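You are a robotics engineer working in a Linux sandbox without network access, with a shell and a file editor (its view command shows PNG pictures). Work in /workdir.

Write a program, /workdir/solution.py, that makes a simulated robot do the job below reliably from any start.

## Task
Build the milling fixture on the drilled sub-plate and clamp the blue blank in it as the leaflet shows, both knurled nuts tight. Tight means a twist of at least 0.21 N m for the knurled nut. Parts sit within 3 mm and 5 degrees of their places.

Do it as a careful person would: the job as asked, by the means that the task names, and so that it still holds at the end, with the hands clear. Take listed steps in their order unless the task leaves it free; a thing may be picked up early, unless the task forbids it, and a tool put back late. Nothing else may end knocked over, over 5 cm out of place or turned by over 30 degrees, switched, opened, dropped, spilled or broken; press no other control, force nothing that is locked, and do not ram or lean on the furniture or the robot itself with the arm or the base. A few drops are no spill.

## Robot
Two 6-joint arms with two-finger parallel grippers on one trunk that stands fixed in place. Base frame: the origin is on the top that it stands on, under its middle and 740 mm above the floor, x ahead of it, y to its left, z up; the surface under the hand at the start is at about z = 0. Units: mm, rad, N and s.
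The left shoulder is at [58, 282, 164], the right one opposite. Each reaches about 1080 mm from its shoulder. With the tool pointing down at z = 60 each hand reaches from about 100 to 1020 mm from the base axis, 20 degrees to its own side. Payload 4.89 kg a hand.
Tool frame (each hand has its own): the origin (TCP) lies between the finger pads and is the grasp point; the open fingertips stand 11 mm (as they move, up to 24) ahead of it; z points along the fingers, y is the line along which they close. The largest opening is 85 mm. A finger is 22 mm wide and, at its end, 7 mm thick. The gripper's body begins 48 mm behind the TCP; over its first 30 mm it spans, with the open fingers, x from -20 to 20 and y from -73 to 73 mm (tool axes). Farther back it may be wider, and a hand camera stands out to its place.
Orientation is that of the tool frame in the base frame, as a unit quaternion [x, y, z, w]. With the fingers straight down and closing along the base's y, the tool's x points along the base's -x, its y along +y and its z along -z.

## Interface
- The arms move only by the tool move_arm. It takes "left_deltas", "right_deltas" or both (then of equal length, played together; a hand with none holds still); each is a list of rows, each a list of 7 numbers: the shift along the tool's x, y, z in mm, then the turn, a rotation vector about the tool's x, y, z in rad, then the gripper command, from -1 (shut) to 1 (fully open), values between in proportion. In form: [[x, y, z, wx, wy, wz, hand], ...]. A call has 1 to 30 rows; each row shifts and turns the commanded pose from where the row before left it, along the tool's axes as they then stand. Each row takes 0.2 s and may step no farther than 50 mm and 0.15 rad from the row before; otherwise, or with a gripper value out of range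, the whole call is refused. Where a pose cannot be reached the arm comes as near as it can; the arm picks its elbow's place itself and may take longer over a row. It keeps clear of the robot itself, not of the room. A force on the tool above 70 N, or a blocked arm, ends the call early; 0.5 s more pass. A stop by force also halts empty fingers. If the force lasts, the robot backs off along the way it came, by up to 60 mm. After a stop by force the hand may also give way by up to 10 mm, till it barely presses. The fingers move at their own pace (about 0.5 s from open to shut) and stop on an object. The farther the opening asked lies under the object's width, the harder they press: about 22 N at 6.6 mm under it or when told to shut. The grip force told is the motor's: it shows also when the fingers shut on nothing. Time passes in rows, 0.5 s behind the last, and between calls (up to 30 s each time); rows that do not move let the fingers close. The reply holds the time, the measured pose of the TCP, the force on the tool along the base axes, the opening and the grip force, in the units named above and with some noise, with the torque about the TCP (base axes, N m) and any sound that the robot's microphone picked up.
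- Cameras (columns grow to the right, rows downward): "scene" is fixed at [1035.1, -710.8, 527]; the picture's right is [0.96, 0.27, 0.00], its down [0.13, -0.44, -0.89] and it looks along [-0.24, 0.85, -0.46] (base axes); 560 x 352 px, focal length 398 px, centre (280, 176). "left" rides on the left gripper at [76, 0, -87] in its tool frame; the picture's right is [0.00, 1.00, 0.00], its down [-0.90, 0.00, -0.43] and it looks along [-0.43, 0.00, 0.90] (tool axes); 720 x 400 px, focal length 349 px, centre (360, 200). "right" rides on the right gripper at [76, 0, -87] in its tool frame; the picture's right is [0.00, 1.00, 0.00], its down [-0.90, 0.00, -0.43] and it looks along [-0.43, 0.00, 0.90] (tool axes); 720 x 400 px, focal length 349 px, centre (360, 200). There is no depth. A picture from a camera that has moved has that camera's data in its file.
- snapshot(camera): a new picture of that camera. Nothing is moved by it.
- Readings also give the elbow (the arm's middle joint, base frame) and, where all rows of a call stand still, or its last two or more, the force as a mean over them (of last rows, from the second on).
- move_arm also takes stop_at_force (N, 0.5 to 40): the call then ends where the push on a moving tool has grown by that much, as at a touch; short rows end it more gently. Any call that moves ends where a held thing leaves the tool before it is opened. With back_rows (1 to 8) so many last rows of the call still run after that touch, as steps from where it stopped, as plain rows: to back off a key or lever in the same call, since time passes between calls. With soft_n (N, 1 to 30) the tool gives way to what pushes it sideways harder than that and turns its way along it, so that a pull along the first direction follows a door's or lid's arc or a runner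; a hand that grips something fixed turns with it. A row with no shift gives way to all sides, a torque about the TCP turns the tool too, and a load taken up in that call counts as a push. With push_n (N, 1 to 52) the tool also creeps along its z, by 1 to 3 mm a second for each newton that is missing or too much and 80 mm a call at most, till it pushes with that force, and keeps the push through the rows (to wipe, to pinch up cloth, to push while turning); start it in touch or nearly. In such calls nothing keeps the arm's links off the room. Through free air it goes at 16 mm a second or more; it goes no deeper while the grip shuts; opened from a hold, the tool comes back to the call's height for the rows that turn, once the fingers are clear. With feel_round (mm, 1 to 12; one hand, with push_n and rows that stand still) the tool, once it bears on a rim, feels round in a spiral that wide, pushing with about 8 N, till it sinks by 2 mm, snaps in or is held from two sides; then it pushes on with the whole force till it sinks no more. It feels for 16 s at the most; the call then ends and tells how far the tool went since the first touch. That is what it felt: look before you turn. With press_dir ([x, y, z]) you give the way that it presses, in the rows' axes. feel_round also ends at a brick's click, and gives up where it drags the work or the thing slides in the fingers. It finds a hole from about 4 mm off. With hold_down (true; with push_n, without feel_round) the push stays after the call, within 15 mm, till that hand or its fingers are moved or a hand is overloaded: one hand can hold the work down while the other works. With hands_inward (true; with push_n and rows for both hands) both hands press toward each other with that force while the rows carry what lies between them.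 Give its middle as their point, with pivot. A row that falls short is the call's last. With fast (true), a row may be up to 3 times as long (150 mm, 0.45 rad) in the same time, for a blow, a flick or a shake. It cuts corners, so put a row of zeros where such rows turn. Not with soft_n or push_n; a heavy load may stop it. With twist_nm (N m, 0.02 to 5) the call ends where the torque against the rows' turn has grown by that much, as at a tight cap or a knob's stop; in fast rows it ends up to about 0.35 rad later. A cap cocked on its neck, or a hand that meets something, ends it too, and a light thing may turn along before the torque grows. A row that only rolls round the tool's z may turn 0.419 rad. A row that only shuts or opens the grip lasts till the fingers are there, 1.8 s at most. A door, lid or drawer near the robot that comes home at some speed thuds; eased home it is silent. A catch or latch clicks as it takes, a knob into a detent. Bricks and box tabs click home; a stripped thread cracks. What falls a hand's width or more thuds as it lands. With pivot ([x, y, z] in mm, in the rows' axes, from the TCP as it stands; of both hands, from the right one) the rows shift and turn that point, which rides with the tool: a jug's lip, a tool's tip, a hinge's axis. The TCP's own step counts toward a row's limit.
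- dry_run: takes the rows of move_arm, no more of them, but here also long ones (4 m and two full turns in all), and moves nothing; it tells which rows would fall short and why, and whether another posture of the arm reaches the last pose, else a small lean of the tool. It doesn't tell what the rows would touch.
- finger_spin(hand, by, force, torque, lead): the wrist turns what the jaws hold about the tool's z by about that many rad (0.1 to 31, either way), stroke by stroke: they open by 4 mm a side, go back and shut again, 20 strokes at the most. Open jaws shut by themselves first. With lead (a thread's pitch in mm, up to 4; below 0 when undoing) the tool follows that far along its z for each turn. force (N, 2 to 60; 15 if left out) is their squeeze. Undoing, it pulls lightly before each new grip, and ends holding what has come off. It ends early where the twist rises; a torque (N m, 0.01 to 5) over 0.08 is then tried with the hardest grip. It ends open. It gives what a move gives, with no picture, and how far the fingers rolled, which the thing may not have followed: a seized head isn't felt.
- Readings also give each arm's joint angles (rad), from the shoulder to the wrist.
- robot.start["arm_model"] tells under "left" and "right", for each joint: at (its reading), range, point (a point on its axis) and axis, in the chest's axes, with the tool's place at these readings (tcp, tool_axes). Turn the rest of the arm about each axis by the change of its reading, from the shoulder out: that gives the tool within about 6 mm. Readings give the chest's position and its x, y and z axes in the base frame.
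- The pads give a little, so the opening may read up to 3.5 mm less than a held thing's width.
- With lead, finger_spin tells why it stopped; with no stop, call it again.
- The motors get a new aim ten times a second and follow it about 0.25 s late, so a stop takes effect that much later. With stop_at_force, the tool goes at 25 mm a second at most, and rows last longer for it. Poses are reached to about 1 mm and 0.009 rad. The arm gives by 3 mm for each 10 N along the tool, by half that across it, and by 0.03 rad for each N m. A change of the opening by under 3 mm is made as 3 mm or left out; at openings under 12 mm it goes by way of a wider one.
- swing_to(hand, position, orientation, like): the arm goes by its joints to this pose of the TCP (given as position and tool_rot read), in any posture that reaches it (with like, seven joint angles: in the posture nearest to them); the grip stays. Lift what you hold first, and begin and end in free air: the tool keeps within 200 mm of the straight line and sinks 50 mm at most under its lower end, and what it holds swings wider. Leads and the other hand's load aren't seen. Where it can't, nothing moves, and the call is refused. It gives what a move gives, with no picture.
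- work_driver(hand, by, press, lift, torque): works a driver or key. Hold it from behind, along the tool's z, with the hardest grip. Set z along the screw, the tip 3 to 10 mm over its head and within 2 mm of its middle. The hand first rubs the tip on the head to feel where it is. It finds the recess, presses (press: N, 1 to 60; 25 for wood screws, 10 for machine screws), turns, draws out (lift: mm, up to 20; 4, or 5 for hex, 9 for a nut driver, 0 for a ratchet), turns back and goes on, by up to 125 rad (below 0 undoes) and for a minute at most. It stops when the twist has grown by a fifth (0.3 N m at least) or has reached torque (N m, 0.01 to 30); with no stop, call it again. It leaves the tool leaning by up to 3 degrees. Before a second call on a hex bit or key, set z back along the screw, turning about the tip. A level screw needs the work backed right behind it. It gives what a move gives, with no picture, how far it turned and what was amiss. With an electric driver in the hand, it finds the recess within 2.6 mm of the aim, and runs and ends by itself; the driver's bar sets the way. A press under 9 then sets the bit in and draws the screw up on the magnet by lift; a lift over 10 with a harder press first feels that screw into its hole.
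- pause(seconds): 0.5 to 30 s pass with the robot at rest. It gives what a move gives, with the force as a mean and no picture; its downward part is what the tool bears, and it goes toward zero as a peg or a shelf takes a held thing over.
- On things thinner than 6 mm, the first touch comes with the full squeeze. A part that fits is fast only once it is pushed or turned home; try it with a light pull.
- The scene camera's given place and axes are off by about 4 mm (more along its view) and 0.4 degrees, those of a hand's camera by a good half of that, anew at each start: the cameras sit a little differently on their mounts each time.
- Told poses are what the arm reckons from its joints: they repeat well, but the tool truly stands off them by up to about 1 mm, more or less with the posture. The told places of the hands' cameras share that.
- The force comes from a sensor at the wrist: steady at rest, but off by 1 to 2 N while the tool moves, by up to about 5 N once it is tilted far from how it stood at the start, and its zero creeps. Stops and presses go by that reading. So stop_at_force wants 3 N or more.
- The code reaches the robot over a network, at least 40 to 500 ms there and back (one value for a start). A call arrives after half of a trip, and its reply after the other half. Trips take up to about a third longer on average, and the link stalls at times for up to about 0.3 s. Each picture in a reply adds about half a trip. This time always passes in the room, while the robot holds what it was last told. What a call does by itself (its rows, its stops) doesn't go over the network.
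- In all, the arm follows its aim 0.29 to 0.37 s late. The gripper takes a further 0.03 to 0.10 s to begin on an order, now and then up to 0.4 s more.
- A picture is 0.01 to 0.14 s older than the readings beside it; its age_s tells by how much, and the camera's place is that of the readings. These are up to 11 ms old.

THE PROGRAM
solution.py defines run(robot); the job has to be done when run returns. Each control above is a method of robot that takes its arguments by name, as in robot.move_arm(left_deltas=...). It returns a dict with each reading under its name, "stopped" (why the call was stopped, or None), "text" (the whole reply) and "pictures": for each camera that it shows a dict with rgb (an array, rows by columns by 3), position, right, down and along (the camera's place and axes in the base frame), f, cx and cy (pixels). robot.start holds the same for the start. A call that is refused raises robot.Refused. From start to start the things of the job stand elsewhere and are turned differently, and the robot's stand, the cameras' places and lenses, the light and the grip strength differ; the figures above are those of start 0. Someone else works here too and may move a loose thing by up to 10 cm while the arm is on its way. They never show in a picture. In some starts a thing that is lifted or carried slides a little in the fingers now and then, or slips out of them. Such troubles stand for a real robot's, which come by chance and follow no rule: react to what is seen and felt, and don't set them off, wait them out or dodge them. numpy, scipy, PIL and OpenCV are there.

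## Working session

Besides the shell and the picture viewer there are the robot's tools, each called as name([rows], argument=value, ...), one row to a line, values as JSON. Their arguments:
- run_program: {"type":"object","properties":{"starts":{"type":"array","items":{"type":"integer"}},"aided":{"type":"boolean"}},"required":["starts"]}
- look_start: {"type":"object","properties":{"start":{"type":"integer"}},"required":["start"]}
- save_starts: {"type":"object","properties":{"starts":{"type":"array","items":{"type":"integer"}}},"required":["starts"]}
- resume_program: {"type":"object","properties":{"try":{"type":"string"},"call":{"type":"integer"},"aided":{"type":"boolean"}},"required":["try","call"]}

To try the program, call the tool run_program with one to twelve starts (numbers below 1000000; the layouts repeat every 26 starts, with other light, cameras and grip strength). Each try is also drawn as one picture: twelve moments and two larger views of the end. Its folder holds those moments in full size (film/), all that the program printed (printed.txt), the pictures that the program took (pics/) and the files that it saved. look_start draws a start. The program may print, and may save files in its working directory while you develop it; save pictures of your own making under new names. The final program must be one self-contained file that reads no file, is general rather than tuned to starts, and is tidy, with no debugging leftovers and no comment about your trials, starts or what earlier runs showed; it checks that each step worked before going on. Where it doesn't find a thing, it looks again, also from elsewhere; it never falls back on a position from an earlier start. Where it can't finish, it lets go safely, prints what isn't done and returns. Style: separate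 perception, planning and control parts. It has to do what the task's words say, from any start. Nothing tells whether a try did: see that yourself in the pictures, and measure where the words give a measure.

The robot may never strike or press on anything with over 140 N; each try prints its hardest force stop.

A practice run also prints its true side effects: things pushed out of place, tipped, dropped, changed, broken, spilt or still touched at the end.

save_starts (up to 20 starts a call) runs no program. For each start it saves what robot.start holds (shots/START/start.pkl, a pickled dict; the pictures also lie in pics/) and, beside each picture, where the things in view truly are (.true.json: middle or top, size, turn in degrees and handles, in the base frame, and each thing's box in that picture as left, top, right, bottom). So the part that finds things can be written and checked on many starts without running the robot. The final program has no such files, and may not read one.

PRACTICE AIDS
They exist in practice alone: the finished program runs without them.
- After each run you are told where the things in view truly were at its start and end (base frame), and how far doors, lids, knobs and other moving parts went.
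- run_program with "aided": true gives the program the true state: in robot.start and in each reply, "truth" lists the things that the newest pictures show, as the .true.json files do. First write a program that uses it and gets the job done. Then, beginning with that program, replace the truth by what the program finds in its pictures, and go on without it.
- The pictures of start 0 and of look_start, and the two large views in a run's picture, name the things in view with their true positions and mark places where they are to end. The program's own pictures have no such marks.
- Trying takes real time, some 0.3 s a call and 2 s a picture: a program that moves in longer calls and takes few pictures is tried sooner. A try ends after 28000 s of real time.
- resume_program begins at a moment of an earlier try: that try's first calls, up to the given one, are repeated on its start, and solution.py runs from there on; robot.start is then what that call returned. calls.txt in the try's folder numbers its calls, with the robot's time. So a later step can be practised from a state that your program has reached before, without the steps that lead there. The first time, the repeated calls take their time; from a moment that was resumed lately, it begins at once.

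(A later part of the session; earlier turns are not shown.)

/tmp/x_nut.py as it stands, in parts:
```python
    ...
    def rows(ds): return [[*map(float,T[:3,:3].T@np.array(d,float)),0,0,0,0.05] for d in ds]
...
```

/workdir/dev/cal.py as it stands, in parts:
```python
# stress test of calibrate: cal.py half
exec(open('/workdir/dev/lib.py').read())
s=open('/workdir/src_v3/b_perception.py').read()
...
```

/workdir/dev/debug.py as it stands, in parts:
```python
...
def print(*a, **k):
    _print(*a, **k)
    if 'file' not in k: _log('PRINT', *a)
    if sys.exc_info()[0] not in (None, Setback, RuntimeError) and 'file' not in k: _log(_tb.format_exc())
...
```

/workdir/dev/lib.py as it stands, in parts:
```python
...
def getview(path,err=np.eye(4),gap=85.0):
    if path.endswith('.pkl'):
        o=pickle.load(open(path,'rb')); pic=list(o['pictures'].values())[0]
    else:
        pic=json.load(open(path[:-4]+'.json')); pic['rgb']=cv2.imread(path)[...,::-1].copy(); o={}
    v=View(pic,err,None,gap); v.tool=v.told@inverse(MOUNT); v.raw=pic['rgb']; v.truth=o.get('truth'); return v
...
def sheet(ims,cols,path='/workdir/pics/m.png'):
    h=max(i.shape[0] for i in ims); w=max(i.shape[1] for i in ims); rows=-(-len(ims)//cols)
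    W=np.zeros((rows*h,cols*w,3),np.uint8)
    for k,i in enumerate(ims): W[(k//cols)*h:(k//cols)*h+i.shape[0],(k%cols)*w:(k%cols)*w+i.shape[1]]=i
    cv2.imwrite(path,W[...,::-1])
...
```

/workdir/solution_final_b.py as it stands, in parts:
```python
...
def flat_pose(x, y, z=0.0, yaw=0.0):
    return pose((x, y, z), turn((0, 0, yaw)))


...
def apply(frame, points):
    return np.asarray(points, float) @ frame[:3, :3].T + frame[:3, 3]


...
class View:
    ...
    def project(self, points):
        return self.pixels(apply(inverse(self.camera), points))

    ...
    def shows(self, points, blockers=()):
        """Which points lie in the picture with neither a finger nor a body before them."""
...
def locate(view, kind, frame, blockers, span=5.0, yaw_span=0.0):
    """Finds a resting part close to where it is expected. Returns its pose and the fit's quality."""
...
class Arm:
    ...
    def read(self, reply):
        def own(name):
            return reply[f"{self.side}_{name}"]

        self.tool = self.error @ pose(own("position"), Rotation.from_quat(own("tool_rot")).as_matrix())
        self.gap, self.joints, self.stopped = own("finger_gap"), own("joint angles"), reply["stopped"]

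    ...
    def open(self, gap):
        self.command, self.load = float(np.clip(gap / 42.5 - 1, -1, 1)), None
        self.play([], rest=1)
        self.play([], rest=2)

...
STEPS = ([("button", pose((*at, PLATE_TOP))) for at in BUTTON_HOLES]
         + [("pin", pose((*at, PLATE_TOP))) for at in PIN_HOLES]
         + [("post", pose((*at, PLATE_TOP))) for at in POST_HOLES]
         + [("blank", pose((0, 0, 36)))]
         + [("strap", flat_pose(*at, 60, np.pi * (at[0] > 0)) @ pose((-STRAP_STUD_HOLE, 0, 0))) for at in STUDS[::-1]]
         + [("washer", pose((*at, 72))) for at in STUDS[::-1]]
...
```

View /workdir/pics/m.png

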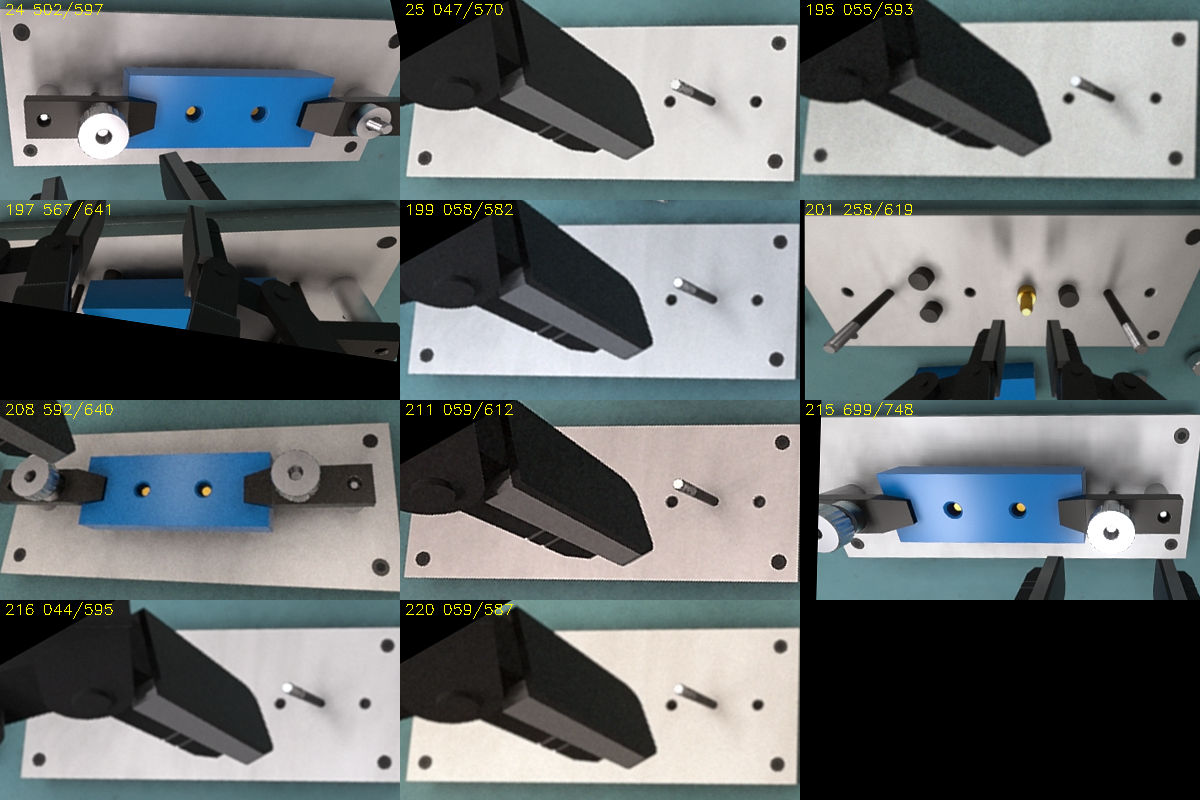

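```bash
cd /workdir && export OMP_NUM_THREADS=1 && cat > /tmp/chk.py <<'EOF'
exec(open('/workdir/dev/lib.py').read())
P=flat_pose(835,110,0,np.pi/2)
def crop(v,pts,w=420,h=170):
    px=v.project(pts); c=px.mean(0); a=px[1]-px[0]; s=w*0.92/np.linalg.norm(a); ang=np.degrees(np.arctan2(a[1],a[0]))
    M=cv2.getRotationMatrix2D(tuple(map(float,c)),ang,s); M[:,2]+=np.array([w/2,h/2])-c
    return cv2.warpAffine(v.raw,M,(w,h),flags=cv2.INTER_CUBIC)
pts=apply(P,[(-150,0,40),(150,0,40)])
A=[]
num=lambda f:int(f.split('/')[-1].split('_')[0])
for s in (24,25,195,197,199,201,208,211,215,216,220):
    fs=sorted(glob.glob(f'/workdir/runs/038_start{s}/pics/*_left.png')+glob.glob(f'/workdir/runs/038_start{s}/pics/*_right.png'),key=num)
    best=[]
    for f in fs:
        v=getview(f,gap=40.)
        tops=np.array([apply(P@p,(0,0,8)) for k,p in STEPS[:7]])
        if v.shows(tops).sum()<5 or np.linalg.norm(v.eye-pts.mean(0))>520: continue
        q=[locate(v,k,P@p,[],7.0)[1] for k,p in STEPS[:7]]
        best.append((np.sum(np.minimum(q,.5)),f,q))
    _,f,q=max(best); print(s,f.split('/')[-1],np.round(q,2))
    im=crop(getview(f),pts); cv2.putText(im,f'{s} {f.split("/")[-1][:5]}',(4,14),0,.5,(255,255,0),1); A.append(im)
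sheet(A,3)
EOF
python3 /tmp/chk.py
```

```text
24 238_left.png [0.59 0.83 0.8  0.58 0.71 0.   0.7 ]
25 282_left.png [0.51 0.58 0.48 0.68 0.58 0.66 0.  ]
195 252_left.png [0.54 0.81 0.78 0.54 0.65 0.   0.7 ]
197 240_left.png [0.5  0.79 0.75 0.56 0.7  0.   0.67]
199 274_left.png [0.44 0.48 0.41 0.65 0.56 0.36 0.  ]
201 351_left.png [0.41 0.51 0.48 0.62 0.6  0.64 0.  ]
208 248_left.png [0.52 0.77 0.73 0.52 0.7  0.   0.46]
211 302_left.png [0.59 0.67 0.49 0.67 0.62 0.72 0.  ]
215 411_left.png [0.73 0.82 0.79 0.81 0.77 0.63 0.39]
216 215_right.png [0.77 0.36 0.71 0.64 0.78 0.   0.55]
220 219_right.png [0.81 0.44 0.73 0.73 0.8  0.   0.58]
```

View /workdir/pics/m.png

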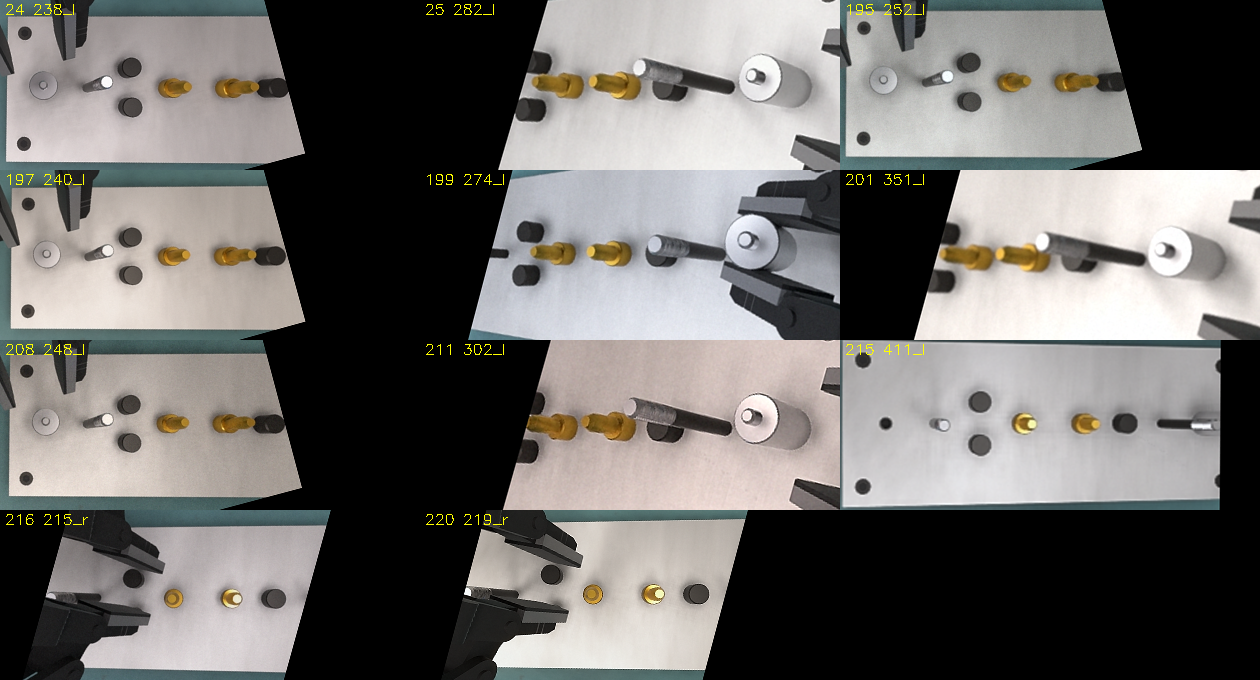

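```bash
cd /workdir && export OMP_NUM_THREADS=1 && cat > /tmp/chk.py <<'EOF'
exec(open('/workdir/dev/lib.py').read())
num=lambda f:int(f.split('/')[-1].split('_')[0])
def lst(s): return sorted(glob.glob(f'/workdir/runs/038_start{s}/pics/*_left.png'),key=num)
A=[]
def add(f,tag):
    im=cv2.resize(getview(f).raw,(420,233),interpolation=cv2.INTER_AREA); cv2.putText(im,f'{tag} {num(f)}',(4,14),0,.5,(255,255,0),1); A.append(im)
far=np.array([[835,238,45.]])
fs=[f for f in lst(199) if num(f)>330 and getview(f,gap=40.).shows(far)[0]]
print([num(f) for f in fs])
for f in fs[-4:-1]: add(f,'199')
for s,ps in ((197,[(754,371),(822,391)]),(208,[(723,313),(828,408)])):
    L=lst(s); rows=[]
    for i,f in enumerate(L):
        v=getview(f); t=v.tool[:3,3]
        if num(f)>280: rows.append((i,num(f),t.round().astype(int).tolist()))
    print(s,[r[1:] for r in rows[:26]])
    for i,n,t in rows:
        nxt=getview(L[i+1]).tool[:3,3] if i+1<len(L) else None
        if t[2]<80 and min(np.hypot(t[0]-p[0],t[1]-p[1]) for p in ps)<40 and nxt[2]>150:
            for k in range(3): add(L[i+k],str(s))
            break
sheet(A,3)
EOF
python3 /tmp/chk.py
```

```text
[335, 403, 411, 416, 449, 458, 500, 507, 509, 522, 536]
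197 [(308, [494, -32, 522]), (329, [258, -95, 526]), (334, [983, 147, 93]), (343, [964, 144, 101]), (347, [971, 180, 72]), (359, [835, 117, 89]), (366, [836, 145, 108]), (372, [753, 378, 81]), (384, [834, 8, 126]), (393, [834, 7, 141]), (396, [820, 397, 81]), (413, [820, 344, 274]), (416, [885, 293, 172]), (419, [885, 404, 167]), (422, [819, 344, 166]), (427, [884, 343, 81]), (440, [835, 214, 126]), (449, [831, 216, 138]), (453, [753, 294, 81]), (463, [836, 19, 127]), (472, [836, 18, 153]), (474, [907, 449, 80]), (485, [834, 203, 125]), (491, [836, 202, 152]), (496, [944, 263, 83]), (509, [722, 121, 42])]
208 [(319, [510, -34, 522]), (323, [373, -195, 474]), (343, [259, -96, 525]), (347, [975, 110, 96]), (357, [933, 127, 100]), (361, [949, 161, 72]), (374, [833, 114, 89]), (381, [833, 143, 108]), (385, [717, 317, 80]), (400, [746, 268, 274]), (403, [713, 186, 171]), (406, [656, 282, 168]), (409, [596, 235, 153]), (414, [685, 231, 80]), (428, [833, 6, 126]), (436, [833, 6, 141]), (439, [824, 413, 81]), (451, [832, 212, 126]), (461, [834, 212, 141]), (465, [931, 345, 81]), (475, [834, 17, 127]), (482, [833, 17, 152]), (484, [926, 389, 81]), (496, [833, 201, 126]), (502, [834, 202, 153]), (507, [951, 289, 83])]
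```

View /workdir/pics/m.png

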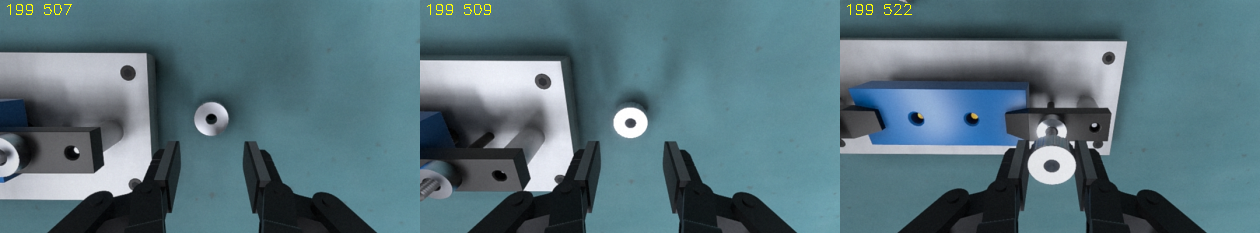

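```bash
cd /workdir && cmp solution.py runs/038_start24/solution.py && cmp solution.py solution_final_b.py && echo same && tail -12 solution.py
```

```text
same


def run(robot):
    job = Job(robot)
    if persist(job, job.survey, 3):
        persist(job, job.build, 2)
    if not persist(job, job.tidy_up, 3):
        print("Not done: the leaflet stands may not be back in their places.")
    if job.steps:
        print("Not done: still to be fitted are", ", ".join(kind for kind, _ in job.steps) + ".")
    else:
        print("Done: the fixture is built and both nuts are tight.")
```

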